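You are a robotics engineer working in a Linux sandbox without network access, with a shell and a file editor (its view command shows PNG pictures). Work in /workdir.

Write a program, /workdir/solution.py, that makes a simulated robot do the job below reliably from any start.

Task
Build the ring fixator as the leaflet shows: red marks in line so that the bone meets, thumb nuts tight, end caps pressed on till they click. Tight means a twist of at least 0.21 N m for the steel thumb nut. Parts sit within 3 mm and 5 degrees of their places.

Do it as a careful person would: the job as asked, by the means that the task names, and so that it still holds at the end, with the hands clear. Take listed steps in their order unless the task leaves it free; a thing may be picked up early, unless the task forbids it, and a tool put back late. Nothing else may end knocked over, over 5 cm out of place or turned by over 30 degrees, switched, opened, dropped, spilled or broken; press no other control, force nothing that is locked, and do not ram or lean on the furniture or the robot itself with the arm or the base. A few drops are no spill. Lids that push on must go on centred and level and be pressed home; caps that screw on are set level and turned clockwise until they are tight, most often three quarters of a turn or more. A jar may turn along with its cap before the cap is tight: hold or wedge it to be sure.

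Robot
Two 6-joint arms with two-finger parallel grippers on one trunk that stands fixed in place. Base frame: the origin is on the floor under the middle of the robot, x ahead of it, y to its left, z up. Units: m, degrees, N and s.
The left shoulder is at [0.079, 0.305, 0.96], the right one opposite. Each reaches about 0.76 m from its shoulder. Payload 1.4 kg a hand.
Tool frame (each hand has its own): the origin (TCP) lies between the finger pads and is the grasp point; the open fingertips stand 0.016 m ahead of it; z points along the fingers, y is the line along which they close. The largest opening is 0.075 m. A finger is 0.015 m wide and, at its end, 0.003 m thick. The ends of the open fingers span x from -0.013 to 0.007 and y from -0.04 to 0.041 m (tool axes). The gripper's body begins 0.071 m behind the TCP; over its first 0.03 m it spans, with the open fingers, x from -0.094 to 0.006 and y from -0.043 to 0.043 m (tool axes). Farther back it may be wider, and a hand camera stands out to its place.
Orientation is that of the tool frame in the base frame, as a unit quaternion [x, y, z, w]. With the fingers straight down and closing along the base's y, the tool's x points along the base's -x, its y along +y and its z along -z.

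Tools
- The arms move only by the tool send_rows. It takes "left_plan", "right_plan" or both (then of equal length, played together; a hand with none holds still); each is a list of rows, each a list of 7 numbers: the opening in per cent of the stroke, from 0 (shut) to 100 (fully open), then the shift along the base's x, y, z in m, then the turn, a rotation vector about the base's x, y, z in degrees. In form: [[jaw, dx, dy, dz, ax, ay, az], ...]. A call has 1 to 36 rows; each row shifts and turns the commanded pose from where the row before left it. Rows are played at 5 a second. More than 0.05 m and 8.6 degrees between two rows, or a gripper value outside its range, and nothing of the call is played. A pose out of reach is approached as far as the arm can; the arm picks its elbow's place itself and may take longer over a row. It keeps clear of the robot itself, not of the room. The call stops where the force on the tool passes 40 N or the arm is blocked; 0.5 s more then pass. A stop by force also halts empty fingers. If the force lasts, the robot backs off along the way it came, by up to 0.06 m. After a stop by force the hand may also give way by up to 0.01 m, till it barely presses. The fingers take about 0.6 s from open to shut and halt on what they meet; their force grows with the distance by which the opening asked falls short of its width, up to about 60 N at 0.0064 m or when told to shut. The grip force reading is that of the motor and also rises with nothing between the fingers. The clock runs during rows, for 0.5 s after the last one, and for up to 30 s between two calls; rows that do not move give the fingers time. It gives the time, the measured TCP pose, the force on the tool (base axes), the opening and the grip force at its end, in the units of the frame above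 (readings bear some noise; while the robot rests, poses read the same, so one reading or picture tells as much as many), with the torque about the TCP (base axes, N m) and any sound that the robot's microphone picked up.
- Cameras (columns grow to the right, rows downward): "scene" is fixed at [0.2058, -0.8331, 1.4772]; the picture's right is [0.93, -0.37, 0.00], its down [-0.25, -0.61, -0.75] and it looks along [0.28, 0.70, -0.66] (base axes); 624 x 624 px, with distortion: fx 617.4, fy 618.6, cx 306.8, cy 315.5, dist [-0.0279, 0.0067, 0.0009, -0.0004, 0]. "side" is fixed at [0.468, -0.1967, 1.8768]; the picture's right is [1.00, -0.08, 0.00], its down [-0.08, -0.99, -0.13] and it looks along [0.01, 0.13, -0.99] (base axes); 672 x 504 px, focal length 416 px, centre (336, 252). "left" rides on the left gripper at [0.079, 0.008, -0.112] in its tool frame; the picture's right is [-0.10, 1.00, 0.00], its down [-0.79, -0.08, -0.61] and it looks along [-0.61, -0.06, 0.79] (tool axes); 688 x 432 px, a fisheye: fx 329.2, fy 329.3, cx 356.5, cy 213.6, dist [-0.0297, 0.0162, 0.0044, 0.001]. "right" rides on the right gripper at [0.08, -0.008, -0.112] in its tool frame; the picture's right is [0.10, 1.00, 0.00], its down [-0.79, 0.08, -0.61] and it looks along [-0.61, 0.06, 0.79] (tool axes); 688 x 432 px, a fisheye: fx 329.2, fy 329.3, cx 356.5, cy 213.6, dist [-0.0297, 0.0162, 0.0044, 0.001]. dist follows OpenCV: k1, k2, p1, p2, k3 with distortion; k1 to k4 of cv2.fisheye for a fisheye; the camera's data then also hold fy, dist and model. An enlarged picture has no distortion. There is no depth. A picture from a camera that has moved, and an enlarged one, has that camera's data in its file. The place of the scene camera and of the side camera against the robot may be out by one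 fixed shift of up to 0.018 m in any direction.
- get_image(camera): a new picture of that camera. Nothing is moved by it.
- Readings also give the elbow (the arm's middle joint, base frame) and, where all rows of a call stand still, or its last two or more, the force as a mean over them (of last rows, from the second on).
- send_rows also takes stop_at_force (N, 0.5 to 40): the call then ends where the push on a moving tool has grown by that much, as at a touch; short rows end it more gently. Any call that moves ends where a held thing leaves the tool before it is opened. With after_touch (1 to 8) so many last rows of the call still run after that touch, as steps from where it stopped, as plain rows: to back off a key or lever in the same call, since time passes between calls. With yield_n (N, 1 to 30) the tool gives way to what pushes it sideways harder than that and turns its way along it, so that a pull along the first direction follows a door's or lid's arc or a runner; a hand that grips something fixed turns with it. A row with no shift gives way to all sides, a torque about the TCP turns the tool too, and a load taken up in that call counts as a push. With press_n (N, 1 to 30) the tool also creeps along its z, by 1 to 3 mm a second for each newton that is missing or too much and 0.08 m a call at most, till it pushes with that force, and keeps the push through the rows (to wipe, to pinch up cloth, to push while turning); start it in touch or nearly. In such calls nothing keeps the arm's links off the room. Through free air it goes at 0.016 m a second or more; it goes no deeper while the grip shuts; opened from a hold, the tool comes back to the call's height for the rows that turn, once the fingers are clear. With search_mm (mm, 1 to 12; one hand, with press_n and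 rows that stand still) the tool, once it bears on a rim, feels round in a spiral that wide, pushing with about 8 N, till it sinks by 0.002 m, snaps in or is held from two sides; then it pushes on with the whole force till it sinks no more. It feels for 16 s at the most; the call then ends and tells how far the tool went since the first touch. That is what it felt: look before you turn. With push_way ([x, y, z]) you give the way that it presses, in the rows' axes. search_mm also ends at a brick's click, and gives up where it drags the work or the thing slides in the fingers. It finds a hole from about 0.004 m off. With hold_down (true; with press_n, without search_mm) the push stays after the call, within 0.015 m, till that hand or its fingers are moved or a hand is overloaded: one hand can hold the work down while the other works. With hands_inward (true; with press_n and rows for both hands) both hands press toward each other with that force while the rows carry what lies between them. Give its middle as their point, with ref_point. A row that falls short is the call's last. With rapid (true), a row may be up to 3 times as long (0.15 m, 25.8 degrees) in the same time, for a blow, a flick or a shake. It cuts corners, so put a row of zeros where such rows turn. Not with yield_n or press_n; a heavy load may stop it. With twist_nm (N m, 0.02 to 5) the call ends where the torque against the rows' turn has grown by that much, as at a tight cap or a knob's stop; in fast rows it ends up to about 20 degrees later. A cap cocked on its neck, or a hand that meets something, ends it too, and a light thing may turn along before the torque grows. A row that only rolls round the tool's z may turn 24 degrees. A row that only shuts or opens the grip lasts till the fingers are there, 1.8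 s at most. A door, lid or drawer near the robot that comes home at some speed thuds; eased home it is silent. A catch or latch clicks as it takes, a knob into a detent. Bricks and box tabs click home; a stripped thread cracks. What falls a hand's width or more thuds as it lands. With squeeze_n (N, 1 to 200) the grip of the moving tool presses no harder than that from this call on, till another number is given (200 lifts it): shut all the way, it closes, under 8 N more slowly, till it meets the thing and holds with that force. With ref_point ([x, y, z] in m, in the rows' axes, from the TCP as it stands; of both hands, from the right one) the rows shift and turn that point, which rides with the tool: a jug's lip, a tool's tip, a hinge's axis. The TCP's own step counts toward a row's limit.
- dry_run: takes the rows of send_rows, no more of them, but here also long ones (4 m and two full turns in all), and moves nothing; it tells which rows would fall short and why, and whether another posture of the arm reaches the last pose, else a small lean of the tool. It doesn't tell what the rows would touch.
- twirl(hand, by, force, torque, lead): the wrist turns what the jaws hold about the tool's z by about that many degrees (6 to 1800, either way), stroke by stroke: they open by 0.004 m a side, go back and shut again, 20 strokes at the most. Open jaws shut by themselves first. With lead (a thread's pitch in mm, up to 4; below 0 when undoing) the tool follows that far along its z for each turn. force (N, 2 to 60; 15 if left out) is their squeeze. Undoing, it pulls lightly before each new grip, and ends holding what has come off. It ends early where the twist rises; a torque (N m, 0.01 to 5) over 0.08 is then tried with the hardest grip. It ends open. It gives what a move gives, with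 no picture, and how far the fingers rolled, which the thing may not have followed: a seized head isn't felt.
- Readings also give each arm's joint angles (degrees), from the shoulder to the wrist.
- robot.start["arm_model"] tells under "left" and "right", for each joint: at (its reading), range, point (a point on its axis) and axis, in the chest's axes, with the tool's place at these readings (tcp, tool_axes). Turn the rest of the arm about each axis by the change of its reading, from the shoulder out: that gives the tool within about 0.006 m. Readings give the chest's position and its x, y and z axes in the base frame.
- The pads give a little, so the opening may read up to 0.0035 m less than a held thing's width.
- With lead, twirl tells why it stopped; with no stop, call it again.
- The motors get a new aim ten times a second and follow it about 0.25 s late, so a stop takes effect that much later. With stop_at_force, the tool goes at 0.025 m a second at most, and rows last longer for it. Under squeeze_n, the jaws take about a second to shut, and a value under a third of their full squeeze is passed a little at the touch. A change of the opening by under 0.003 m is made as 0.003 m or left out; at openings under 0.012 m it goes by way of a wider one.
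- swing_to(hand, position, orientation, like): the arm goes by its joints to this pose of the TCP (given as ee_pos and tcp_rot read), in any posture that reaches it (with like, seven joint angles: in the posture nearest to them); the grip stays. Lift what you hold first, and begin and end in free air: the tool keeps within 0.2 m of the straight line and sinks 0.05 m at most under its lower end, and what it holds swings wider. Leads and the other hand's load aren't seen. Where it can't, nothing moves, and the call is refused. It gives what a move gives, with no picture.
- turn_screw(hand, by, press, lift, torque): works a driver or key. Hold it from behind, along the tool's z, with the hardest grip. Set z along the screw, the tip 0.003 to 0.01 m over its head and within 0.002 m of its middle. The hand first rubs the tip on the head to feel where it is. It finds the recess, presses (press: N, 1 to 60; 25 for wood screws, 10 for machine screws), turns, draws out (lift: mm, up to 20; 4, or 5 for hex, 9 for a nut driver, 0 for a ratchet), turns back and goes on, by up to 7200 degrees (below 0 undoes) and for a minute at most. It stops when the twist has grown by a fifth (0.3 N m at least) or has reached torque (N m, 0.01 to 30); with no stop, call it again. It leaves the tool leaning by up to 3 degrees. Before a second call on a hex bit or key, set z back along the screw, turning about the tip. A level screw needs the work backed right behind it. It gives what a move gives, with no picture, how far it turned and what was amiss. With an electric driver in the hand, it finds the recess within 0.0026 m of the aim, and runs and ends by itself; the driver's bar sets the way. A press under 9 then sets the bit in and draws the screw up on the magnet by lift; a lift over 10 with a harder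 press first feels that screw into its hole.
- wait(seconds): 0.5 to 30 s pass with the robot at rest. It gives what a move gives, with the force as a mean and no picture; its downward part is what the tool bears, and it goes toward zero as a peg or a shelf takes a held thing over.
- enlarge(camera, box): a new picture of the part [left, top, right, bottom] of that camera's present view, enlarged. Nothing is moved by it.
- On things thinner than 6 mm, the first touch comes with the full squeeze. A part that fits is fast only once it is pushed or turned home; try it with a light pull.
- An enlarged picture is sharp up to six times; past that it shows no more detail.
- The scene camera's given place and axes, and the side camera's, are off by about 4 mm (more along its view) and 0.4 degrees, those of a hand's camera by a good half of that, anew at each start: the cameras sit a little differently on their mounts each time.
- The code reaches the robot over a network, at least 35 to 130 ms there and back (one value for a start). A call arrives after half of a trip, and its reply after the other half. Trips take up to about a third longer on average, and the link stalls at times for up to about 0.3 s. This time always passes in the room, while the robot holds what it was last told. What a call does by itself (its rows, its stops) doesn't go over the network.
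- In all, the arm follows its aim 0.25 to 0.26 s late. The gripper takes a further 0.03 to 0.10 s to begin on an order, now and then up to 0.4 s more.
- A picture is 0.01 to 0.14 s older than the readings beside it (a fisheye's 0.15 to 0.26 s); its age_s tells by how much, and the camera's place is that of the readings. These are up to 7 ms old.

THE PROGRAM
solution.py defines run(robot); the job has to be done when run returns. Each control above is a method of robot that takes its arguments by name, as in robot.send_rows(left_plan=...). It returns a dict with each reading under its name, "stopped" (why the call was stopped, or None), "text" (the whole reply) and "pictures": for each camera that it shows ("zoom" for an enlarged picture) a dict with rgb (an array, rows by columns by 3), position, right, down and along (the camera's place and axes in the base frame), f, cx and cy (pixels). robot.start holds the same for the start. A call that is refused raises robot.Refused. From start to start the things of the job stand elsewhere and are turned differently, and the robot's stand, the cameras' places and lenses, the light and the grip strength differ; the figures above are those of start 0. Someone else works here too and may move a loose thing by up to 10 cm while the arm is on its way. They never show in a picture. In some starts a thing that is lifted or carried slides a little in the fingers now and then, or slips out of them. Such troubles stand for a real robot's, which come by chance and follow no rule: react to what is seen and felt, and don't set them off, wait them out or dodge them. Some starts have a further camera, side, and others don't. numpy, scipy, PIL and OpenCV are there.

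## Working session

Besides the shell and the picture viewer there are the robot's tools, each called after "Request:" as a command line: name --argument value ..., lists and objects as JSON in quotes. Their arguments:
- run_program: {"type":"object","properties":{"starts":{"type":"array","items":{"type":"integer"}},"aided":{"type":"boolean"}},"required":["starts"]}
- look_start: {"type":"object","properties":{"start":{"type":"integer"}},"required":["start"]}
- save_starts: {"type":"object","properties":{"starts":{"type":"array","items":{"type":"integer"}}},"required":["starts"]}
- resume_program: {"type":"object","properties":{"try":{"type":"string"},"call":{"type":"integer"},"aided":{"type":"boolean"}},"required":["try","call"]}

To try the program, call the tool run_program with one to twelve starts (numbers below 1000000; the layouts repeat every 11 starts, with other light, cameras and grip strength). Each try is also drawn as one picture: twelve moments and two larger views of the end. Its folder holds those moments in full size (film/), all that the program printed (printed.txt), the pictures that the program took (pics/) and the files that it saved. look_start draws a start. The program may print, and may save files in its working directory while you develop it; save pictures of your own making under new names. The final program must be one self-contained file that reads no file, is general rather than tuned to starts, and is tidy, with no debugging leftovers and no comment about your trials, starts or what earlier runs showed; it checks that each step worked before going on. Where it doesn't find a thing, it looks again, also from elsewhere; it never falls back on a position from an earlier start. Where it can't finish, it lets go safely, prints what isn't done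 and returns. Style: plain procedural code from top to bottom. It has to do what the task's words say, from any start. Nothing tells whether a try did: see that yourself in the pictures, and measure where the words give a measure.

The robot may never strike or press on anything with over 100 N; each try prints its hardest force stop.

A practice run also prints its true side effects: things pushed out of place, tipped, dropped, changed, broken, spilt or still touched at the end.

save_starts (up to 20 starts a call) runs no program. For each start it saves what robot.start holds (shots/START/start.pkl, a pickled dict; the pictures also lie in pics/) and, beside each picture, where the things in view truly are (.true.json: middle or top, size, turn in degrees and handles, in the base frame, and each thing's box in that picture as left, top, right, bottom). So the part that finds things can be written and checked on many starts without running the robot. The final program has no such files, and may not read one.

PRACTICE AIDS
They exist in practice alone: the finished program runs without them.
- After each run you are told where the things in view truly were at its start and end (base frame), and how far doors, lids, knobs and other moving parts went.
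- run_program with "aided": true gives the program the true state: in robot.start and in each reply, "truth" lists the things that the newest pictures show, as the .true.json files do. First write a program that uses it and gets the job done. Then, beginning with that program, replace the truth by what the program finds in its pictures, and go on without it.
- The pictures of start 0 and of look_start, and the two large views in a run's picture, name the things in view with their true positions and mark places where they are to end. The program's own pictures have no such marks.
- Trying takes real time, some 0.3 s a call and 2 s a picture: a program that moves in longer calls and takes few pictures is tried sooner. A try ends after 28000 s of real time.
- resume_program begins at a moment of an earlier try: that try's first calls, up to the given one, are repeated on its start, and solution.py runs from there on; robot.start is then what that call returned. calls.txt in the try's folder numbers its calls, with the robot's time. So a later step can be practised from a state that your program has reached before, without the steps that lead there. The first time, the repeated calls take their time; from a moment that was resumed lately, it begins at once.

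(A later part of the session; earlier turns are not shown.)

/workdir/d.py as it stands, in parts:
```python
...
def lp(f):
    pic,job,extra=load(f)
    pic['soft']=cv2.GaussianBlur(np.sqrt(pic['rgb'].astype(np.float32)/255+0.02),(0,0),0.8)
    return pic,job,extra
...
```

```bash
cd /workdir && cat src/30_cam.py src/40_move.py src/50_plan.py src/55_models.py
```

```text
# ---------------------------------------------------------------- cameras

def camera_pose(pic):
    u, _, v = np.linalg.svd(np.array([pic['right'], pic['down'], pic['along']], float).T)
    return pose(u @ v, pic['position'])


def to_pixels(pic, X):
    """X: points in the camera's axes."""
    x, y, z = X[..., 0], X[..., 1], X[..., 2]
    if pic.get('model') == 'fisheye':
        k = pic['dist']
        r = np.hypot(x, y) + 1e-12
        t = np.minimum(np.arctan2(r, z), 1.5)
        t2 = t * t
        s = t * (1 + t2 * (k[0] + t2 * (k[1] + t2 * (k[2] + t2 * k[3])))) / r
    else:
        s = 1 / np.maximum(z, 1e-3)
    return np.stack([pic['cx'] + pic['f'] * x * s, pic['cy'] + pic.get('fy', pic['f']) * y * s], -1)


def project(pic, X):
    return to_pixels(pic, apply(inv(pic['pose']), X))


def inside(pic, uv, margin=2):
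    height, width = pic['rgb'].shape[:2]
    return (uv[..., 0] > margin) & (uv[..., 1] > margin) & (uv[..., 0] < width - 1 - margin) & (uv[..., 1] < height - 1 - margin)


def sample(image, uv, border=cv2.BORDER_REPLICATE):
    flat = np.asarray(uv, np.float32).reshape(-1, 1, 2)
    values = [cv2.remap(image, flat[i:i + 30000], None, cv2.INTER_LINEAR, borderMode=border) for i in range(0, len(flat), 30000)]
    return np.concatenate(values).reshape(uv.shape[:-1] + image.shape[2:])


def gripper_blocks(opening):
    """The fingers, body, motor and camera as convex blocks: their corners in the tool's axes."""
    blocks = []
    for side in (-1, 1):
        cuts = [[[x, side * (opening / 2 + y), z] for x in (back, 0.006) for y in (0, thick)] for z, back, thick in FINGER_CUTS]
        blocks += [a + b for a, b in zip(cuts, cuts[1:])]
    wide = max(0.043, opening / 2 + 0.028)
    blocks.append([[x, y, z] for x in (-0.095, 0.008) for y in (-wide, wide) for z in (-0.058, -0.08)])
    blocks.append([polar(0.03, a, z) - [WRIST_TO_TCP[0], 0, 0] for a in np.arange(12) * np.pi / 6 for z in (-0.08, -0.21)])
    return [np.array(b) for b in blocks]


def cover(pic, blocks):
    """Marks the blocks (corners in the base frame) as parts of the picture that show nothing of use."""
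    for block in blocks:
        X = apply(inv(pic['pose']), block)
        X = X[X[:, 2] > 0.01]
        if len(X) > 2:
            between = (X[:, None] + X[None]).reshape(-1, 3) / 2
            cv2.fillConvexPoly(pic['covered'], cv2.convexHull(np.clip(to_pixels(pic, between), -9000, 9000).astype(np.int32)), 1)


def prepare(job, arm, pic):
    """Adds the camera's true pose, a smoothed copy and the part that grippers hide."""
    pic = dict(pic, read=camera_pose(pic) @ inv(arm['mount']))
    pic['tool'] = true_pose(arm, pic['read'])
    pic['pose'] = pic['tool'] @ mount(arm)
    pic['soft'] = cv2.GaussianBlur(np.sqrt(pic['rgb'].astype(np.float32) / 255 + 0.02), (0, 0), 0.8)
    pic['covered'] = np.zeros(pic['rgb'].shape[:2], np.uint8)
    cover(pic, [apply(pic['tool'], b) for b in gripper_blocks(arm['opening'])[:-1]])
    grow = 2 * int(pic['f'] * arm['doubt']) + 1
    pic['covered'] = cv2.dilate(pic['covered'], cv2.getStructuringElement(cv2.MORPH_ELLIPSE, (grow, grow)))
    return pic


def photo(job, arm, X=None, spare=12):
    """A picture from the hand's camera: all of its view, or enlarged to the points X."""
    if X is None:
        return prepare(job, arm, job['robot'].get_image(camera=arm['hand'])['pictures'][arm['hand']])
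    height, width = arm['lens']['rgb'].shape[:2]
    uv = to_pixels(arm['lens'], apply(inv(tool(arm) @ mount(arm)), X)).reshape(-1, 2)
    uv = np.clip(uv, 0, [width, height])
    half = int(np.clip(np.ptp(uv, axis=0).max() / 2 + spare, 58, height / 2))
    u, v = np.clip((uv.min(0) + uv.max(0)) / 2, half, [width - half, height - half]).astype(int).tolist()
    reply = job['robot'].enlarge(camera=arm['hand'], box=[u - half, v - half, u + half, v + half])
    return prepare(job, arm, reply['pictures']['zoom'])


# ---------------------------------------------------------------- moving

def play(job, arm, poses, **options):
    """Sends the hand through these poses (as they are to read), one to a row."""
    rows, last = [], arm['aim']
    for T in poses:
        turn = logr(T[:3, :3] @ last[:3, :3].T) / DEG
        rows.append(np.r_[np.clip(100 * arm['jaw'] / STROKE, 0, 100), T[:3, 3] - last[:3, 3], turn].tolist())
        last = T
    lag = arm['read'][:3, 3] - arm['aim'][:3, 3]
    for T in poses[:-1]:
        if np.linalg.norm(T[:3, 3] - last[:3, 3]) > 0.008:
            follow_slack(arm, shifted(T, lag))
    for i in range(0, len(rows), 36):
        reply = take_readings(job, job['robot'].send_rows(**{arm['hand'] + '_plan': rows[i:i + 36]}, **options))
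        if reply['stopped']:
            arm['aim'] = arm['read']
            return reply
    arm['aim'] = last
    return reply


def between(A, B, k):
    return pose(rotv(k * logr(B[:3, :3] @ A[:3, :3].T)) @ A[:3, :3], A[:3, 3] + k * (B[:3, 3] - A[:3, 3]))


def paced(path, step):
    """The path cut into rows of at most that length, gentler at both ends."""
    gaps = [max(np.linalg.norm(B[:3, 3] - A[:3, 3]) / step, np.linalg.norm(logr(B[:3, :3] @ A[:3, :3].T)) / (7.5 * DEG), 1e-6)
            for A, B in zip(path, path[1:])]
    along = np.r_[0, np.cumsum(gaps)]
    sizes = np.ones(1) if along[-1] < 0.5 else np.r_[0.5, np.ones(int(np.ceil(max(along[-1] - 1, 0)))), 0.5]
    marks = np.interp(np.cumsum(sizes) / sizes.sum() * along[-1], along, np.arange(len(path)))
    return [between(path[i], path[i + 1], m - i) for m in marks for i in [min(int(m), len(path) - 2)]]


def glide(job, arm, T, step=0.02, rest=1, **options):
    """Moves the tool straight to the true pose T."""
    goal = shifted(read_for(arm, T), arm['trim'])
    return play(job, arm, paced([arm['aim'], goal], step) + [goal] * rest, **options)


def settle(job, arm, T, across=0.0004, along=0.001, tries=5):
    """Trims the command until the tool rests at T, within these bounds sideways and in height."""
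    for attempt in range(tries + 1):
        off = apply(T, GRIP_POINT) - apply(tool(arm), GRIP_POINT)
        good = np.hypot(*off[:2]) < across and abs(off[2]) < along
        if good or attempt == tries:
            return good
        arm['trim'] = np.clip(arm['trim'] + off * [0.9, 0.9, 0.7 if abs(off[2]) >= along else 0], -0.012, 0.012)
        glide(job, arm, T)


def set_jaw(job, arm, width, rows=3, **options):
    arm['jaw'] = width
    return play(job, arm, [arm['aim']] * rows, **options)


def lifted(job, arm, T):
    """T raised until the hand and its load pass over the rods, and drawn in as far as the arm needs for that."""
    lowest = min(apply(T, np.vstack(gripper_blocks(OPEN) + CAMERA_BLOCKS))[:, 2].min(), T[2, 3] - arm['load_depth'])
    T = shifted(T, UP * max(0, job['table'] + ROD_TOP + 0.022 - lowest))
    inward = unit((arm['root'] - T[:3, 3]) * [1, 1, 0])
    for _ in range(20):
        if ik(arm, T)[2] > JOINT_RANGE[0, 2] + 6 * DEG:
            break
        T = shifted(T, 0.005 * inward)
    return T


def travel(job, arm, T, rest=1):
    """Takes the tool up, across and down to the true pose T."""
    high = [read_for(arm, lifted(job, arm, P)) for P in (true_pose(arm, arm['aim']), T)]
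    qa, qb = (ik(arm, P) for P in high)
    path = [arm['aim']]
    for k in np.linspace(0, 1, 25):
        P = fk(arm, np.clip(qa + k * (qb - qa), *JOINT_RANGE))
        path.append(shifted(P, UP * max(0, (1 - k) * high[0][2, 3] + k * high[1][2, 3] - P[2, 3])))
    arm['trim'] = np.zeros(3)
    goal = read_for(arm, T)
    return play(job, arm, paced(path + [goal], 0.035) + [goal] * rest)


def park(job, arm):
    heading = arm['side'] * 70 * DEG
    T = grip_pose(arm['root'] + polar(0.3, heading, 0.03), heading, 15 * DEG)
    if np.linalg.norm(tool(arm)[:3, 3] - T[:3, 3]) > 0.05:
        travel(job, arm, T, rest=0)


# ---------------------------------------------------------------- room for the hand

CAMERA_BLOCKS = [np.array([[0.088, y, -0.123] + rotv([0, -37 * DEG, 0]) @ [x, 0, z]
                           for x in (-0.013, 0.013) for y in (-0.021, 0.021) for z in (-0.014, 0.014)]),
                 np.array([[x, y + s * x / 10, z] for x in (-0.016, 0.088) for y, s in ((-0.006, -1), (0.006, 1)) for z in (-0.11, -0.128)])]
CELL, MAP_ORIGIN, MAP_SHAPE = 0.002, np.array([-0.25, -0.1]), (160, 101)
HEADINGS = np.arange(-150, 151, 3) * DEG
UNDERSIDES = {}


def underside(tilt, opening):
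    """A map of how high the hand's underside is over its grip point, with a margin all round; heading along the first axis."""
    key = round(tilt, 3), round(opening, 3)
    if key not in UNDERSIDES:
        cells = MAP_ORIGIN + CELL * np.indices(MAP_SHAPE).reshape(2, -1).T
        heights = np.ones(len(cells))
        for block in gripper_blocks(opening) + CAMERA_BLOCKS:
            planes = ConvexHull(apply(grip_pose(np.zeros(3), 0.0, tilt + 1e-3) @ twist([0, 0, 0, 1e-3, 0, 0]), block)).equations
            z = -(cells @ planes[:, :2].T + planes[:, 3] - 0.001) / np.where(np.abs(planes[:, 2]) < 1e-9, 1e-9, planes[:, 2])
            low, high = z[:, planes[:, 2] <= -1e-9].max(1), z[:, planes[:, 2] > -1e-9].min(1)
            heights = np.where(low <= high, np.minimum(heights, low), heights)
        heights = cv2.erode(heights.reshape(MAP_SHAPE), cv2.getStructuringElement(cv2.MORPH_ELLIPSE, (3, 3)))
        UNDERSIDES[key] = np.pad(heights[1:-1, 1:-1] - 0.002, 1, constant_values=1)
    return UNDERSIDES[key]


def disc(centre, r, top, r_in=0.0):
    """Points that cover the top of a disc or ring."""
    radii = np.linspace(r_in, r, int((r - r_in) / 0.007) + 2)
    return np.vstack([polar(s, np.linspace(0, 2 * np.pi, int(s * 1400) + 2), top) for s in radii]) + centre


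def tops(thing):
    kind, p = thing['kind'], thing['pose'][:3, 3]
    part = PARTS[kind]
    if 'ring' in kind:
        return np.vstack([disc(p, 0.071, RING_T + 0.006, 0.05), disc(p, part['width'] / 2, 0.042)])
    return disc(p, part['r'], part['height'])


def obstacles(job, but=None):
    """Points on the tops of everything that stands on the table."""
    base = job['base']
    points = [disc(p, ROD_R, ROD_TOP) for p in apply(base, RODS)] + [disc(base[:3, 3], 0.071, BASE_RING_Z + 0.006, 0.05)]
    points += [tops(thing) for thing in job['things'] if thing is not but]
    points += [disc(p, 0.075, 0, 0.045) for p in job['stands']]
    return np.vstack(points)


def lowest_grip(job, p, headings, tilt, opening, points):
    """For each heading, how low the grip point may come over the place p."""
    d = points[np.hypot(*(points - p)[:, :2].T) < 0.26] - np.r_[p[:2], 0]
    d = np.vstack([d, [0, 0, -9]])
    c, s = np.cos(headings)[:, None], np.sin(headings)[:, None]
    i = np.clip(np.rint((c * d[:, 0] + s * d[:, 1] - MAP_ORIGIN[0]) / CELL).astype(int), 0, MAP_SHAPE[0] - 1)
    j = np.clip(np.rint((c * d[:, 1] - s * d[:, 0] - MAP_ORIGIN[1]) / CELL).astype(int), 0, MAP_SHAPE[1] - 1)
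    under = underside(tilt, opening)
    return np.maximum((d[:, 2] - under[i, j]).max(1), job['table'] + TRAY_T - under[:90].min())


def reach(arm, p, headings, tilt, rise):
    """The arm's least leeway on the way from p up by rise, for each heading, its joint offsets allowed for."""
    least = np.inf
    for z in (0, rise):
        q = ik(arm, grip_pose(p + UP * z, headings, tilt))
        q = q - arm['errors'][:6] * (q[..., 2:3] > ELBOW_STRAIGHT + 1e-6)
        least = np.minimum(least, np.minimum(q - JOINT_RANGE[0], JOINT_RANGE[1] - q).min(-1))
    return least


# ---------------------------------------------------------------- the parts' edges

def circle(r, z, n, centre=np.zeros(3), eye=None, side=1, least=0.0):
    """With an eye, only the arc whose outer (side 1) or inner (side -1) wall faces it."""
    a = (np.arange(n) + 0.5) * 2 * np.pi / n
    X = centre + polar(r, a, z)
    keep = slice(None) if eye is None else side * ((eye - X) * polar(1, a)).sum(1) > least * np.linalg.norm(eye - X, axis=1)
    return X[keep], polar(1, a + np.pi / 2)[keep]


def segment(a, b, n):
    a, b = np.asarray(a, float), np.asarray(b, float)
    return a + ((np.arange(n) + 0.5) / n)[:, None] * (b - a), np.tile(unit(b - a), (n, 1))


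def join(parts):
    return np.vstack([p[0] for p in parts]), np.vstack([p[1] for p in parts])


def flanks(r, z0, z1, n, eye, centre=np.zeros(3)):
    d = eye - centre
    toward, aside = np.arctan2(d[1], d[0]), np.arccos(min(r / np.hypot(d[0], d[1]), 1))
    return join([segment(centre + polar(r, a, z0), centre + polar(r, a, z1), n) for a in (toward - aside, toward + aside)])


def tube(r, z0, z1, eye, bore=0.0):
    parts = [flanks(r, z0, z1, max(6, int((z1 - z0) / 0.0012)), eye)]
    for z, facing in ((z0, eye[2] < z0), (z1, eye[2] > z1)):
        parts.append(circle(r, z, 40, eye=None if facing else eye))
    if bore and eye[2] > z1 + 0.1 * np.linalg.norm(eye):
        parts.append(circle(bore, z1, 20))
    return join(parts)


def ring_edges(eye, z=RING_T):
    """z: the height of the ring's upper face."""
    parts = []
    for r, side in ((0.07, 1), (0.0499, -1)):
        parts += [circle(r, z, 120), circle(r, z - RING_T, 120, eye=eye, side=side, least=0.2)]
    for a in range(15, 360, 15):
        if a % 90 and a not in (30, 150, 210, 330):
            parts.append(circle(0.0037 if a % 120 == 0 else 0.00172, z, 8, polar(0.06, a * DEG)))
    parts += [segment([-0.051, y, z], [-0.069, y, z], 10) for y in (-0.007, 0.007)]
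    return join(parts)


def rod_edges(eye, rod, above=BASE_RING_Z):
    parts = [flanks(ROD_R, above, ROD_TOP - 0.001, max(6, int((ROD_TOP - above) / 0.003)), eye, rod),
             circle(0.002, ROD_TOP, 12, rod, None if eye[2] > ROD_TOP else eye)]
    if above < THREAD_Z:
        parts.append(circle(ROD_R, THREAD_Z, 16, rod, eye))
    return join(parts)


def base_edges(eye):
    corners = np.array([[1, 1, 1], [-1, 1, 1], [-1, -1, 1], [1, -1, 1]]) * [0.0838, 0.0892, 0.0115]
    return join([ring_edges(eye, BASE_RING_Z)] + [segment(corners[i], corners[i - 1], 20) for i in range(4)]
                + [rod_edges(eye, rod) for rod in RODS])


def part_edges(kind):
    part = PARTS[kind]
    if 'ring' in kind:
        return ring_edges
    if kind == 'thumb nut':
        return lambda eye: tube(part['r'], 0.004, part['height'], eye, 0.0032)
    return lambda eye: tube(part['r'], 0, part['height'], eye, 0.0035)
```

```bash
cd /workdir && cat src/60_vis.py src/65_find.py dbg.py d.py build.py
```

```text
# ---------------------------------------------------------------- laying a model's edges on a picture
# A model is a function of the eye's place (in the model's axes) that gives points on its visible edges and their directions.

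def image_edges(pic, C, edges):
    """The usable edge points of a model at C (in the camera's axes), their pixels and their normals there."""
    X, along = edges(inv(C)[:3, 3])
    uv = to_pixels(pic, apply(C, X))
    d = to_pixels(pic, apply(C, X + 1e-4 * along)) - uv
    d /= np.linalg.norm(d, axis=1)[:, None] + 1e-12
    keep = inside(pic, uv) & (apply(C, X)[:, 2] > 0.02) & (sample(pic['covered'], uv) == 0)
    return X[keep], uv[keep], np.c_[-d[keep, 1], d[keep, 0]]


def nearest_edges(pic, uv, normals, half):
    """How far along each normal the likeliest edge within half pixels lies, and how strong it is."""
    steps = np.arange(-half - 2, half + 3)
    along = np.c_[normals[:, 1], -normals[:, 0]]
    profile = sum(sample(pic['soft'], (uv + k * along)[:, None] + steps[:, None] * normals[:, None]) for k in range(-2, 3))
    slope = np.linalg.norm(profile[:, 2:] - profile[:, :-2], axis=2) / 10
    a, b, c = slope[:, :-2], slope[:, 1:-1], slope[:, 2:]
    offsets = steps[2:-2] + np.clip(0.5 * (a - c) / np.minimum(a - 2 * b + c, -1e-9), -1, 1)
    score = np.where((b >= a) & (b > c) & (b > 0.004), np.sqrt(b) * np.exp(-0.5 * (offsets / (0.6 * half)) ** 2), 0)
    i, k = np.arange(len(uv)), score.argmax(1)
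    return offsets[i, k], np.where(score[i, k] > 0, b[i, k], 0)


def fit(pics, T, edges, spread, halves=(12, 8, 5, 3, 2, 2), prior=None):
    """Refines the model's pose T, which is known to within spread of prior; also gives the share of its edges that were met."""
    prior, stiff = T if prior is None else prior, np.asarray(spread, float) ** -2
    for half in halves:
        rows = [np.zeros((0, 8))]
        for pic in pics:
            C = inv(pic['pose']) @ T
            X, uv, normals = image_edges(pic, C, edges)
            if len(X):
                moves = [((to_pixels(pic, apply(C @ twist(e), X)) - uv) * normals).sum(1) / 1e-5 for e in np.eye(6) * 1e-5]
                rows.append(np.stack(moves + list(nearest_edges(pic, uv, normals, half)), 1))
        rows = np.vstack(rows)
        if len(rows) < 12:
            return T, 0.0
        J, off, strength, x = rows[:, :6], rows[:, 6], rows[:, 7], np.zeros(6)
        for scale in np.maximum(half * np.array([1, 0.6, 0.4, 0.3]), 0.6):
            w = np.minimum(strength / 0.015, 1) / (1 + ((off - J @ x) / scale) ** 2) ** 2 / (1 + half / 3)
            x = np.linalg.solve(J.T @ (J * w[:, None]) + np.diag(stiff), J.T @ (w * off) + stiff * untwist(inv(T) @ prior))
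        T = T @ twist(x)
    return T, np.mean((strength > 0) & (np.abs(off - J @ x) < 1.2))


def edge_field(image, floor=0.01):
    """The direction of the edge at each pixel as a doubled angle, of length one where the edge is clear."""
    gx, gy = cv2.Sobel(image, -1, 1, 0, scale=0.125), cv2.Sobel(image, -1, 0, 1, scale=0.125)
    xx, yy, xy = (gx * gx).sum(2), (gy * gy).sum(2), (gx * gy).sum(2)
    return cv2.GaussianBlur(np.dstack([xx - yy, 2 * xy]), (0, 0), 1) / (cv2.GaussianBlur(xx + yy, (0, 0), 1)[..., None] + floor ** 2)


def slide(pic, T, edges, reach, scales=(1,), blur=1.5):
    """Shifts the model across the picture, by up to reach pixels, to where its edges agree best; also gives that agreement."""
    C = inv(pic['pose']) @ T
    X, uv, normals = image_edges(pic, C, edges)
    if len(X) < 12:
        return T, 0.0
    if 'field' not in pic:
        pic['field'] = edge_field(pic['soft']) * (pic['covered'] == 0)[..., None]
    pad, size = reach + 120, 2 * reach + 1
    field = cv2.copyMakeBorder(cv2.GaussianBlur(pic['field'], (0, 0), blur), pad, pad, pad, pad, cv2.BORDER_CONSTANT)
    doubled = np.float32(np.c_[normals[:, 0] ** 2 - normals[:, 1] ** 2, 2 * normals[:, 0] * normals[:, 1]])
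    middle = apply(C, X.mean(0))
    centre, best = to_pixels(pic, middle), (-np.inf,)
    for scale in scales:
        corners = np.rint(centre + (uv - centre) * scale).astype(int) + pad - reach
        scores = sum(field[v:v + size, u:u + size] @ d for (u, v), d in zip(corners, doubled)) / len(uv)
        best = max(best, (scores.max(), scale) + np.unravel_index(scores.argmax(), scores.shape))
    score, scale, v, u = best
    moved = middle
    for _ in range(4):
        miss = centre + [u - reach, v - reach] - to_pixels(pic, moved)
        moved = unit(moved + np.r_[miss, 0] * moved[2] / pic['f']) * np.linalg.norm(middle) / scale
    return pic['pose'] @ shifted(C, moved - middle), score


def top_view(pic, centre, half, cell):
    """The picture as seen from above on the level plane through centre: the places, their colours and which are in view."""
    axis = np.arange(-half, half + cell / 2, cell)
    X = centre + np.stack(np.meshgrid(axis, axis, 0), -1)[:, :, 0]
    C = apply(inv(pic['pose']), X)
    uv = to_pixels(pic, C)
    return X, sample(pic['soft'], uv), inside(pic, uv) & (C[..., 2] > 0.03) & (sample(pic['covered'], uv) == 0)


def colour_names(soft):
    """For colours taken from a picture's smoothed copy: which are red, orange, gold, green, blue, dark or pale."""
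    hsv = cv2.cvtColor(np.float32(soft ** 2 - 0.02).clip(0, 1).reshape(-1, 1, 3), cv2.COLOR_RGB2HSV).reshape(soft.shape)
    hue, rich, light = hsv[..., 0], hsv[..., 1], hsv[..., 2]
    return dict(red=((hue < 15) | (hue > 330)) & (rich > 0.33) & (light > 0.3),
                orange=(hue > 16) & (hue < 45) & (rich > 0.55) & (light > 0.35),
                gold=(hue > 34) & (hue < 70) & (rich > 0.25) & (light > 0.35),
                green=(hue > 105) & (hue < 175) & (rich > 0.4) & (light > 0.1),
                blue=(hue > 185) & (hue < 250) & (rich > 0.33) & (light > 0.25),
                grey=(rich < 0.25) & (light < 0.8) | (light < 0.2))


# ---------------------------------------------------------------- finding the base and learning the arms' errors

def view_pose(target, heading, steep, distance, below, roll=0.0):
    """A tool pose from which the camera looks down at target at that steepness and sees it so far below the fingers."""
    R = grip_pose(np.zeros(3), heading, (90 - steep + below - 37.6) * DEG)[:3, :3] @ turns(2, roll * DEG)
    eye = target - distance * polar(np.cos(steep * DEG), heading, -np.sin(steep * DEG))
    return pose(R, eye - R @ [0.079, 0, -0.112])


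def bearing(arm, p):
    return np.arctan2(*(p - arm['root'])[1::-1])


def find_ring(pic, colour, centre, half, scales):
    """The best ring of that colour on the level plane through centre: its upper face's pose, turned by its red mark, or None."""
    cell = 0.002
    X, view, seen = top_view(pic, centre, half, cell)
    names = colour_names(view)
    field = edge_field(view, 0.02) * cv2.erode(np.uint8(seen), np.ones((5, 5)))[..., None]
    x, y = np.meshgrid(*[np.arange(-48, 49) * cell] * 2)
    r, a, best = np.hypot(x, y), np.arctan2(y, x), (0.25, None)
    for scale in scales:
        rims = sum(np.exp(-0.5 * ((r - scale * s) / 0.0025) ** 2) for s in (0.05, 0.07))
        band = np.float32(np.abs(r - scale * 0.06) < 0.007)
        edges = sum(cv2.filter2D(field[..., i], -1, np.float32(rims * f(2 * a) / rims.sum())) for i, f in enumerate((np.cos, np.sin)))
        scores = edges * cv2.filter2D(np.float32(names[colour] & seen), -1, band / band.sum())
        i = np.unravel_index(scores.argmax(), scores.shape)
        if scores[i] > best[0]:
            best = scores[i], X[i], scale
    if best[1] is None:
        return None
    _, middle, scale = best
    mark = X[names['red'] & seen & (np.abs(np.linalg.norm(X - middle, axis=2) - scale * 0.06) < 0.012)]
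    if len(mark) < 8:
        return None
    away = middle - np.median(mark, axis=0)
    eye = pic['pose'][:3, 3]
    return upright(eye + (middle - eye) / scale, np.arctan2(away[1], away[0]))


def base_outline(base):
    return apply(base, np.vstack([polar(0.085, np.arange(8) * np.pi / 4, 0.02), RODS + UP * ROD_TOP]))


def sight_base(pic, guess, reach):
    """The bare base's pose as this picture shows it, or None."""
    found, _ = slide(pic, guess, base_edges, reach, (0.96, 0.98, 1, 1.02, 1.04), 2.5)
    found, share = fit([pic], found, base_edges, [0.01] * 3 + [0.05] * 3, (24, 16, 12, 12, 8, 8, 5, 3, 2, 2))
    return found if share > 0.6 else None


def learn_errors(job, arm, sightings, base_is_known):
    """Fits the arm's errors, and if need be the base's place, to sightings: (reading, slack, base in the camera's axes)."""
    guess = job['base']

    def base_of(x):
        return guess if base_is_known else guess @ upright(x[25:28], x[28])

    def misses(x):
        rows = []
        for read, slack, seen in sightings:
            trial = dict(arm, errors=x[:25], slack=slack)
            rows.append(untwist(inv(true_pose(trial, read)) @ base_of(x) @ inv(seen) @ inv(mount(trial))))
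        rows = np.array(rows) / ([0.0003] * 3 + [0.0015] * 3)
        rows /= (1 + (rows ** 2).sum(1, keepdims=True) / 60) ** 0.25
        return np.r_[rows.ravel(), (x[:25] - ERROR_MEAN) / ERROR_SPREAD, x[25:] / 0.1]

    x = least_squares(misses, np.r_[arm['errors'], np.zeros(4)], x_scale=0.001, max_nfev=15).x
    arm['errors'], job['base'] = x[:25], base_of(x)
    job['table'] = job['base'][2, 3]


def search_base(job, arm):
    """Looks over the table until the base shows, and gives its rough pose as the hand's camera has it."""
    for x, y in ((0.52, 0.04), (0.52, 0.25), (0.52, -0.2), (0.64, 0.0), (0.42, 0.0)):
        target = np.array([x, y, TABLE_GUESS + BASE_RING_Z])
        travel(job, arm, view_pose(target, 0.6 * bearing(arm, target), 55, 0.44, 16))
        ring = find_ring(photo(job, arm), 'grey', target, 0.36, (0.88, 0.94, 1, 1.06, 1.12))
        if ring is not None:
            return shifted(ring, -UP * BASE_RING_Z)
    raise Unfinished('the base is not in sight')


def calibrate(job, arm):
    """Looks at the base from all sides, and learns from that where the hand and its camera truly are."""
    base_is_known, sightings = job['base'] is not None, []
    if not base_is_known:
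        job['base'] = search_base(job, arm)
    for aside, steep, distance, below, roll in CALIBRATION_VIEWS:
        target = apply(job['base'], UP * 0.06)
        views = (view_pose(target, bearing(arm, target) + aside * DEG, steep, distance + back, below, roll) for back in np.arange(0, 0.2, 0.02))
        view = next((T for T in views if leeway(arm, T) > 8 * DEG), None)
        if view is None:
            continue
        travel(job, arm, lifted(job, arm, view), rest=2)
        guess = job['base']
        if len(sightings) < 2:
            ring = find_ring(photo(job, arm), 'grey', apply(guess, UP * BASE_RING_Z), 0.16, (0.92, 0.96, 1, 1.04, 1.08))
            guess = guess if ring is None else shifted(ring, -UP * BASE_RING_Z)
        pic = photo(job, arm, base_outline(guess))
        found = sight_base(pic, guess, 50)
        if found is not None:
            sightings.append((pic['read'], arm['slack'], inv(pic['pose']) @ found))
            learn_errors(job, arm, sightings, base_is_known)
    if len(sightings) < 5:
        raise Unfinished('the base could not be seen well enough')
    arm['doubt'], arm['sightings'] = 0.012, sightings
import pickle, time, copy, traceback
from PIL import Image
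np.set_printoptions(precision=4, suppress=True, linewidth=200)
DBG = dict(n=0, log=[], npic=0, clock=0)
class Spy:
    def __init__(s, robot): s._r = robot; s.start = robot.start; s.Refused = robot.Refused
    def __getattr__(s, name):
        f = getattr(s._r, name)
        def call(**kw):
            r = f(**kw); DBG['n'] += 1; DBG['clock'] = r.get('clock', DBG['clock'])
            DBG['log'].append((DBG['n'], name, kw, {k: v for k, v in r.items() if k not in ('pictures',)}))
            if 'truth' in r: DBG['truth'] = r['truth']
            if r.get('stopped'): print('  [%d] stopped: %s' % (DBG['n'], r['stopped']))
            for l in r.get('text', '').split('\n'):
                if l.split(':')[0] not in r and l.strip() and 'joints allow' not in l and name not in ('get_image', 'enlarge'): print('  [%d] %s' % (DBG['n'], l[:200]))
            for k in r:
                if 'sound' in k or 'heard' in k: print('  [%d] %s: %s' % (DBG['n'], k, r[k]))
            return r
        return call
def slim(job):
    j = {k: v for k, v in job.items() if k != 'robot'}; j = copy.deepcopy(j)
    for a in j['arms'].values(): a['lens'] = dict(a['lens'], rgb=np.zeros((432, 688, 0), np.uint8))
    return j
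def keep(pic, tag, job=None, **extra):
    pickle.dump(({k: v for k, v in pic.items() if k not in ('soft', 'field')}, slim(job) if job else None, extra), open('p_%s.pkl' % tag, 'wb'))
    Image.fromarray(pic['rgb']).save('p_%s.png' % tag, compress_level=1)
    return pic
def checkpoint(job, tag):
    pickle.dump((DBG['n'], slim(job)), open('ck_%s.pkl' % tag, 'wb')); print('checkpoint', tag, 'call', DBG['n'], 'clock', DBG['clock'])
def save_log(): pickle.dump(DBG['log'], open('log.pkl', 'wb'))
KIND={'short spacer':'short spacer','long spacer':'long spacer','blue fixator ring':'blue ring','gold fixator ring':'gold ring','steel collar':'collar','steel thumb nut':'thumb nut','end cap':'end cap'}
def truth_things(tr):
    out=[]; base=None
    for t in tr:
        c=np.array(t['centre'])
        if t['name']=='fixator base': base=upright([c[0],c[1],t['foot_top_z'][0]],(t['yaw']+90)*DEG); continue
        if t['name'] not in KIND: continue
        k=KIND[t['name']]; z=t['foot_top_z'][0]+PARTS[k]['hang']
        out.append(dict(kind=k,pose=upright([c[0],c[1],z],(t['yaw']+90)*DEG),placed=False))
    for k in ('thumb nut','end cap'):
        L=[t for t in out if t['kind']==k]; C=[t for t in out if t['kind']=='collar']
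        if len(L)==2 and len(C)==3: out.append(dict(kind=k,pose=shifted(L[1]['pose'],C[2]['pose'][:3,3]-C[1]['pose'][:3,3]),placed=False))
    return base,out
def calib_report(job, arm):
    rows = np.array([untwist(inv(true_pose(dict(arm, slack=sl), read)) @ job['base'] @ inv(C) @ inv(mount(arm))) for read, sl, C in arm['sightings']])
    x = arm['errors']
    print(arm['hand'], len(rows), 'rms', (rows.std(0) * ([1000] * 3 + [57.3] * 3)).round(2), 'off', (x[:6] / DEG).round(1), 'cam', (x[18:21] * 1000).round(1), 'base', job['base'][:3, 3], round(yaw_of(job['base']) / DEG, 2))
import build,pickle,json,glob,time,os
exec(compile(build.source(),'all.py','exec')); open('/workdir/all.py','w').write(build.source())
from mont import mont
from PIL import Image
np.set_printoptions(precision=4, suppress=True, linewidth=200)
def load(f): return pickle.load(open(f,'rb'))
class Fake: pass
KIND={'short spacer':'short spacer','long spacer':'long spacer','blue fixator ring':'blue ring','gold fixator ring':'gold ring','steel collar':'collar','steel thumb nut':'thumb nut','end cap':'end cap'}
def truth_things(tr):
    out=[]; base=None
    for t in tr:
        c=np.array(t['centre'])
        if t['name']=='fixator base': base=upright([c[0],c[1],t['foot_top_z'][0]],(t['yaw']+90)*DEG); continue
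        if t['name'] not in KIND: continue
        k=KIND[t['name']]; z=t['foot_top_z'][0]+PARTS[k]['hang']
        out.append(dict(kind=k,pose=upright([c[0],c[1],z],(t['yaw']+90)*DEG),placed=False))
    for k in ('thumb nut','end cap'):
        L=[t for t in out if t['kind']==k]; C=[t for t in out if t['kind']=='collar']
        if len(L)==2 and len(C)==3: out.append(dict(kind=k,pose=shifted(L[1]['pose'],C[2]['pose'][:3,3]-C[1]['pose'][:3,3]),placed=False))
    return base,out
def truth_job(s):
    r=Fake(); r.start=load('shots/%d/start.pkl'%s); job=new_job(r); best=[]
    for f in glob.glob('shots/%d/pics/*.true.json'%s):
        t=json.load(open(f))['things']
        if len(t)>len(best): best=t
    job['base'],job['things']=truth_things(best); job['table']=0.74
    job['stands']=[t['pose'][:3,3].copy() for t in job['things'] if 'ring' in t['kind']]
    return job
def lp(f):
    pic,job,extra=load(f)
    pic['soft']=cv2.GaussianBlur(np.sqrt(pic['rgb'].astype(np.float32)/255+0.02),(0,0),0.8)
    return pic,job,extra
def draw(pic,T,edges,im=None,col=(255,0,255),k=1):
    im=cv2.resize(pic['rgb'],None,fx=k,fy=k,interpolation=cv2.INTER_CUBIC) if im is None else im
    X,uv,n=image_edges(pic,inv(pic['pose'])@T,edges)
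    for u,v in uv: cv2.circle(im,(int(round(((u+.5)*k-.5)*16)),int(round(((v+.5)*k-.5)*16))),14,col,-1,cv2.LINE_AA,4)
    return im
def outline(pic,im=None):
    im=pic['rgb'].copy() if im is None else im
    cv2.drawContours(im,cv2.findContours(pic['covered'],cv2.RETR_LIST,cv2.CHAIN_APPROX_NONE)[0],-1,(0,255,255),1); return im
def grid(ims,cols,f='tmp/m.png',scale=1):
    h=max(i.shape[0] for i in ims); w=max(i.shape[1] for i in ims); rows=-(-len(ims)//cols)
    o=np.zeros((rows*h,cols*w,3),np.uint8)
    for k,i in enumerate(ims): o[k//cols*h:k//cols*h+i.shape[0],k%cols*w:k%cols*w+i.shape[1]]=i
    if scale!=1: o=cv2.resize(o,None,fx=scale,fy=scale,interpolation=cv2.INTER_AREA)
    Image.fromarray(o).save(f)
def unsoft(v): return np.uint8(np.clip(v**2-0.02,0,1)*255)
import glob,sys
def source(extra=(), skip=()):
    fs=[f for f in sorted(glob.glob('/workdir/src/[0-9]*.py')) if not any(s in f for s in skip)]
    return ''.join(open(f).read() for f in fs)+''.join('\n\n'+open('/workdir/'+e).read() for e in extra)
if __name__=='__main__':
    open('/workdir/solution.py','w').write(source(sys.argv[1:]))
```

```bash
cd /workdir && cat e6.py t9.py mont.py; ls runs runs/009_start7 | head -80
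```

```text
def run(robot):
    job = new_job(Spy(robot)); L, R = job['arms']['left'], job['arms']['right']
    pickle.dump(robot.start.get('truth'), open('truth.pkl','wb'))
    global photo
    ph = photo; cnt=[0]
    def photo(job, arm, *a, **k):
        cnt[0]+=1; return keep(ph(job, arm, *a, **k), '%02d'%cnt[0], job, hand=arm['hand'])
    try:
        park(job, R)
        for arm in (L, R):
            calibrate(job, arm); calib_report(job, arm)
            B = job['base']
            for dy in (0.2, 0.38):
                t = apply(B, [0, arm['side']*dy, 0.02])
                travel(job, arm, lifted(job, arm, view_pose(t, bearing(arm, t), 55, 0.34, 16)))
                photo(job, arm); photo(job, arm, t + polar(0.12, np.arange(8)*np.pi/4))
            park(job, arm)
        checkpoint(job, 'cal')
    except Exception: traceback.print_exc()
    save_log()
from d import *
import sys
TILTS=np.arange(0,66,5)*DEG
for s in range(11):
    job=truth_job(s); B=job['base']; print('L',s,B[:2,3],len(job['things'])); t0=time.time()
    for kind,part in PARTS.items():
        ring='ring' in kind; op=part['width']+0.014; line=''
        for ri,rod in enumerate([np.zeros(3)] if ring else RODS):
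            best=None; seat=apply(B,rod+UP*(part['seat']+part['grip'])); top=B[2,3]+ROD_TOP+part['grip']+0.012
            for th in [t for t in job['things'] if t['kind']==kind and not t['placed']]:
                obs=obstacles(job,th); p=th['pose'][:3,3]+UP*part['grip']
                for tilt in TILTS:
                    free=lowest_grip(job,p,HEADINGS,tilt,op,obs)<=p[2]
                    drop=np.maximum(lowest_grip(job,seat,HEADINGS,tilt,part['width']+0.006,obs)-seat[2],0)
                    for h,arm in job['arms'].items():
                        a=np.where(free,reach(arm,p,HEADINGS,tilt,0.04),-1); b=reach(arm,seat,HEADINGS,tilt,top-seat[2])
                        ca=np.where(a>0,np.maximum(0,15-a/DEG)*2,1e4); cb=np.where(b>0,np.maximum(0,15-b/DEG)*2+drop*1000,1e4)
                        if ring:
                            k=int(round((yaw_of(th['pose'])-yaw_of(B))/(3*DEG))); c=np.roll(ca,-k)+cb; j=c.argmin(); i=(j+k)%len(c)
                        else: i=np.argmin(ca-a*0.1); j=np.argmin(cb-b*0.1)
                        c=ca[i]+cb[j]+abs(tilt/DEG-35)*0.1
                        if best is None or c<best[0]: best=(c,h,tilt,HEADINGS[i],HEADINGS[j],a[i],b[j],drop[j],th)
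            c,h,tilt,hi,hj,a,b,dr,th=best
            line+=' | %s t%2d %4d>%4d lee %2d %2d drop %3d'%(h[0],round(tilt/DEG),round(hi/DEG),round(hj/DEG),a/DEG,b/DEG,dr*1000) if c<1e4 else ' | ---- RELAY -----------------------'
            th['placed']=True; th['pose']=B@upright(rod+UP*part['seat'])
        print('  %-12s'%kind,line)
    print('  %.1fs'%(time.time()-t0))
import sys
from PIL import Image, ImageDraw
def mont(out, files, cols=2, scale=1.0, label=True):
    ims=[Image.open(f).convert('RGB') if isinstance(f,str) else Image.fromarray(f) for f in files]
    ims=[i.resize((int(i.width*scale),int(i.height*scale)),Image.LANCZOS) if scale!=1 else i for i in ims]
    w=max(i.width for i in ims); h=max(i.height for i in ims)
    rows=(len(ims)+cols-1)//cols
    M=Image.new('RGB',(w*cols,h*rows))
    for k,i in enumerate(ims):
        if label and isinstance(files[k],str):
            d=ImageDraw.Draw(i); t='/'.join(files[k].split('/')[-3:]).replace('pics/','').replace('.png',''); d.rectangle([0,0,6*len(t)+4,12],fill=(0,0,0)); d.text((2,0),t,fill=(255,255,0))
        M.paste(i,((k%cols)*w,(k//cols)*h))
    M.save(out)
if __name__=='__main__':
    mont(sys.argv[1], sys.argv[4:], int(sys.argv[2]), float(sys.argv[3]))
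runs:
002_start0
003_start0
004_start0
005_start14
005_start3
005_start9
006_start3
007_start10
007_start2
007_start3
007_start4
007_start7
007_start8
008_start3
008_start7
009_start15
009_start3
009_start7
010_start15
010_start16

runs/009_start7:
calls.txt
ck_cal.pkl
film
film.png
log.pkl
p_01.pkl
p_01.png
p_02.pkl
p_02.png
p_03.pkl
p_03.png
p_04.pkl
p_04.png
p_05.pkl
p_05.png
p_06.pkl
p_06.png
p_07.pkl
p_07.png
p_08.pkl
p_08.png
p_09.pkl
p_09.png
p_10.pkl
p_10.png
p_11.pkl
p_11.png
p_12.pkl
p_12.png
p_13.pkl
p_13.png
p_14.pkl
p_14.png
p_15.pkl
p_15.png
p_16.pkl
p_16.png
p_17.pkl
p_17.png
p_18.pkl
p_18.png
p_19.pkl
p_19.png
p_20.pkl
p_20.png
p_21.pkl
p_21.png
p_22.pkl
p_22.png
p_23.pkl
p_23.png
p_24.pkl
p_24.png
p_25.pkl
p_25.png
p_26.pkl
p_26.png
```

View /workdir/start0/pics/000_scene.png

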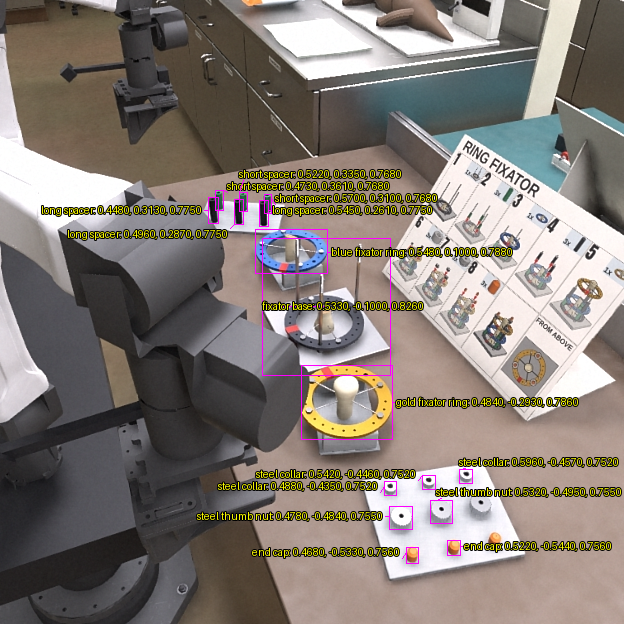

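```bash
cd /workdir && cat runs/009_start7/printed.txt; tail -5 runs/009_start7/calls.txt; python3 mont.py tmp/m.png 2 1 runs/009_start7/p_12.png runs/009_start7/p_14.png runs/009_start7/p_23.png runs/009_start7/p_25.png; python3 -c "
from d import *
for i in range(1,30):
    try: p,j,e=lp('runs/009_start7/p_%02d.pkl'%i); print(i,e,p['rgb'].shape,p['f'])
    except Exception as x: pass
"
```

```text
left 9 rms [0.61 0.7  0.31 0.06 0.03 0.11] off [-0.  -0.6 -0.1  0.7  1.6 -1.3] cam [ 1.  -3.8  1.3] base [ 0.4761 -0.0567  0.7411] -0.38
right 9 rms [0.51 0.42 0.21 0.05 0.04 0.1 ] off [-0.3 -0.5  0.1 -1.9  0.6 -1.6] cam [ 0.3 -3.2 -5.3] base [ 0.4761 -0.0567  0.7411] -0.38
checkpoint cal call 57 clock 77.5
53 72.3 s enlarge
54 74.5 s send_rows
55 74.6 s get_image
56 74.8 s enlarge
57 77.5 s send_rows
1 {'hand': 'left'} (432, 688, 3) 329.2
2 {'hand': 'left'} (432, 688, 3) 329.2
3 {'hand': 'left'} (688, 688, 3) 814.3
4 {'hand': 'left'} (432, 688, 3) 329.2
5 {'hand': 'left'} (688, 688, 3) 736.8
6 {'hand': 'left'} (688, 688, 3) 680.8
7 {'hand': 'left'} (688, 688, 3) 810.5
8 {'hand': 'left'} (688, 688, 3) 861.3
9 {'hand': 'left'} (688, 688, 3) 810.0
10 {'hand': 'left'} (688, 688, 3) 681.1
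11 {'hand': 'left'} (688, 688, 3) 731.6
12 {'hand': 'left'} (688, 688, 3) 1065.0
13 {'hand': 'left'} (432, 688, 3) 329.2
14 {'hand': 'left'} (688, 688, 3) 723.3
15 {'hand': 'left'} (432, 688, 3) 329.2
16 {'hand': 'left'} (688, 688, 3) 723.0
17 {'hand': 'right'} (432, 688, 3) 329.2
18 {'hand': 'right'} (688, 688, 3) 813.5
19 {'hand': 'right'} (432, 688, 3) 329.2
20 {'hand': 'right'} (688, 688, 3) 701.3
21 {'hand': 'right'} (688, 688, 3) 658.4
22 {'hand': 'right'} (688, 688, 3) 810.9
23 {'hand': 'right'} (688, 688, 3) 872.5
24 {'hand': 'right'} (688, 688, 3) 810.9
25 {'hand': 'right'} (688, 688, 3) 702.2
26 {'hand': 'right'} (688, 688, 3) 711.3
27 {'hand': 'right'} (688, 688, 3) 1080.7
28 {'hand': 'right'} (432, 688, 3) 329.2
29 {'hand': 'right'} (688, 688, 3) 749.7
```

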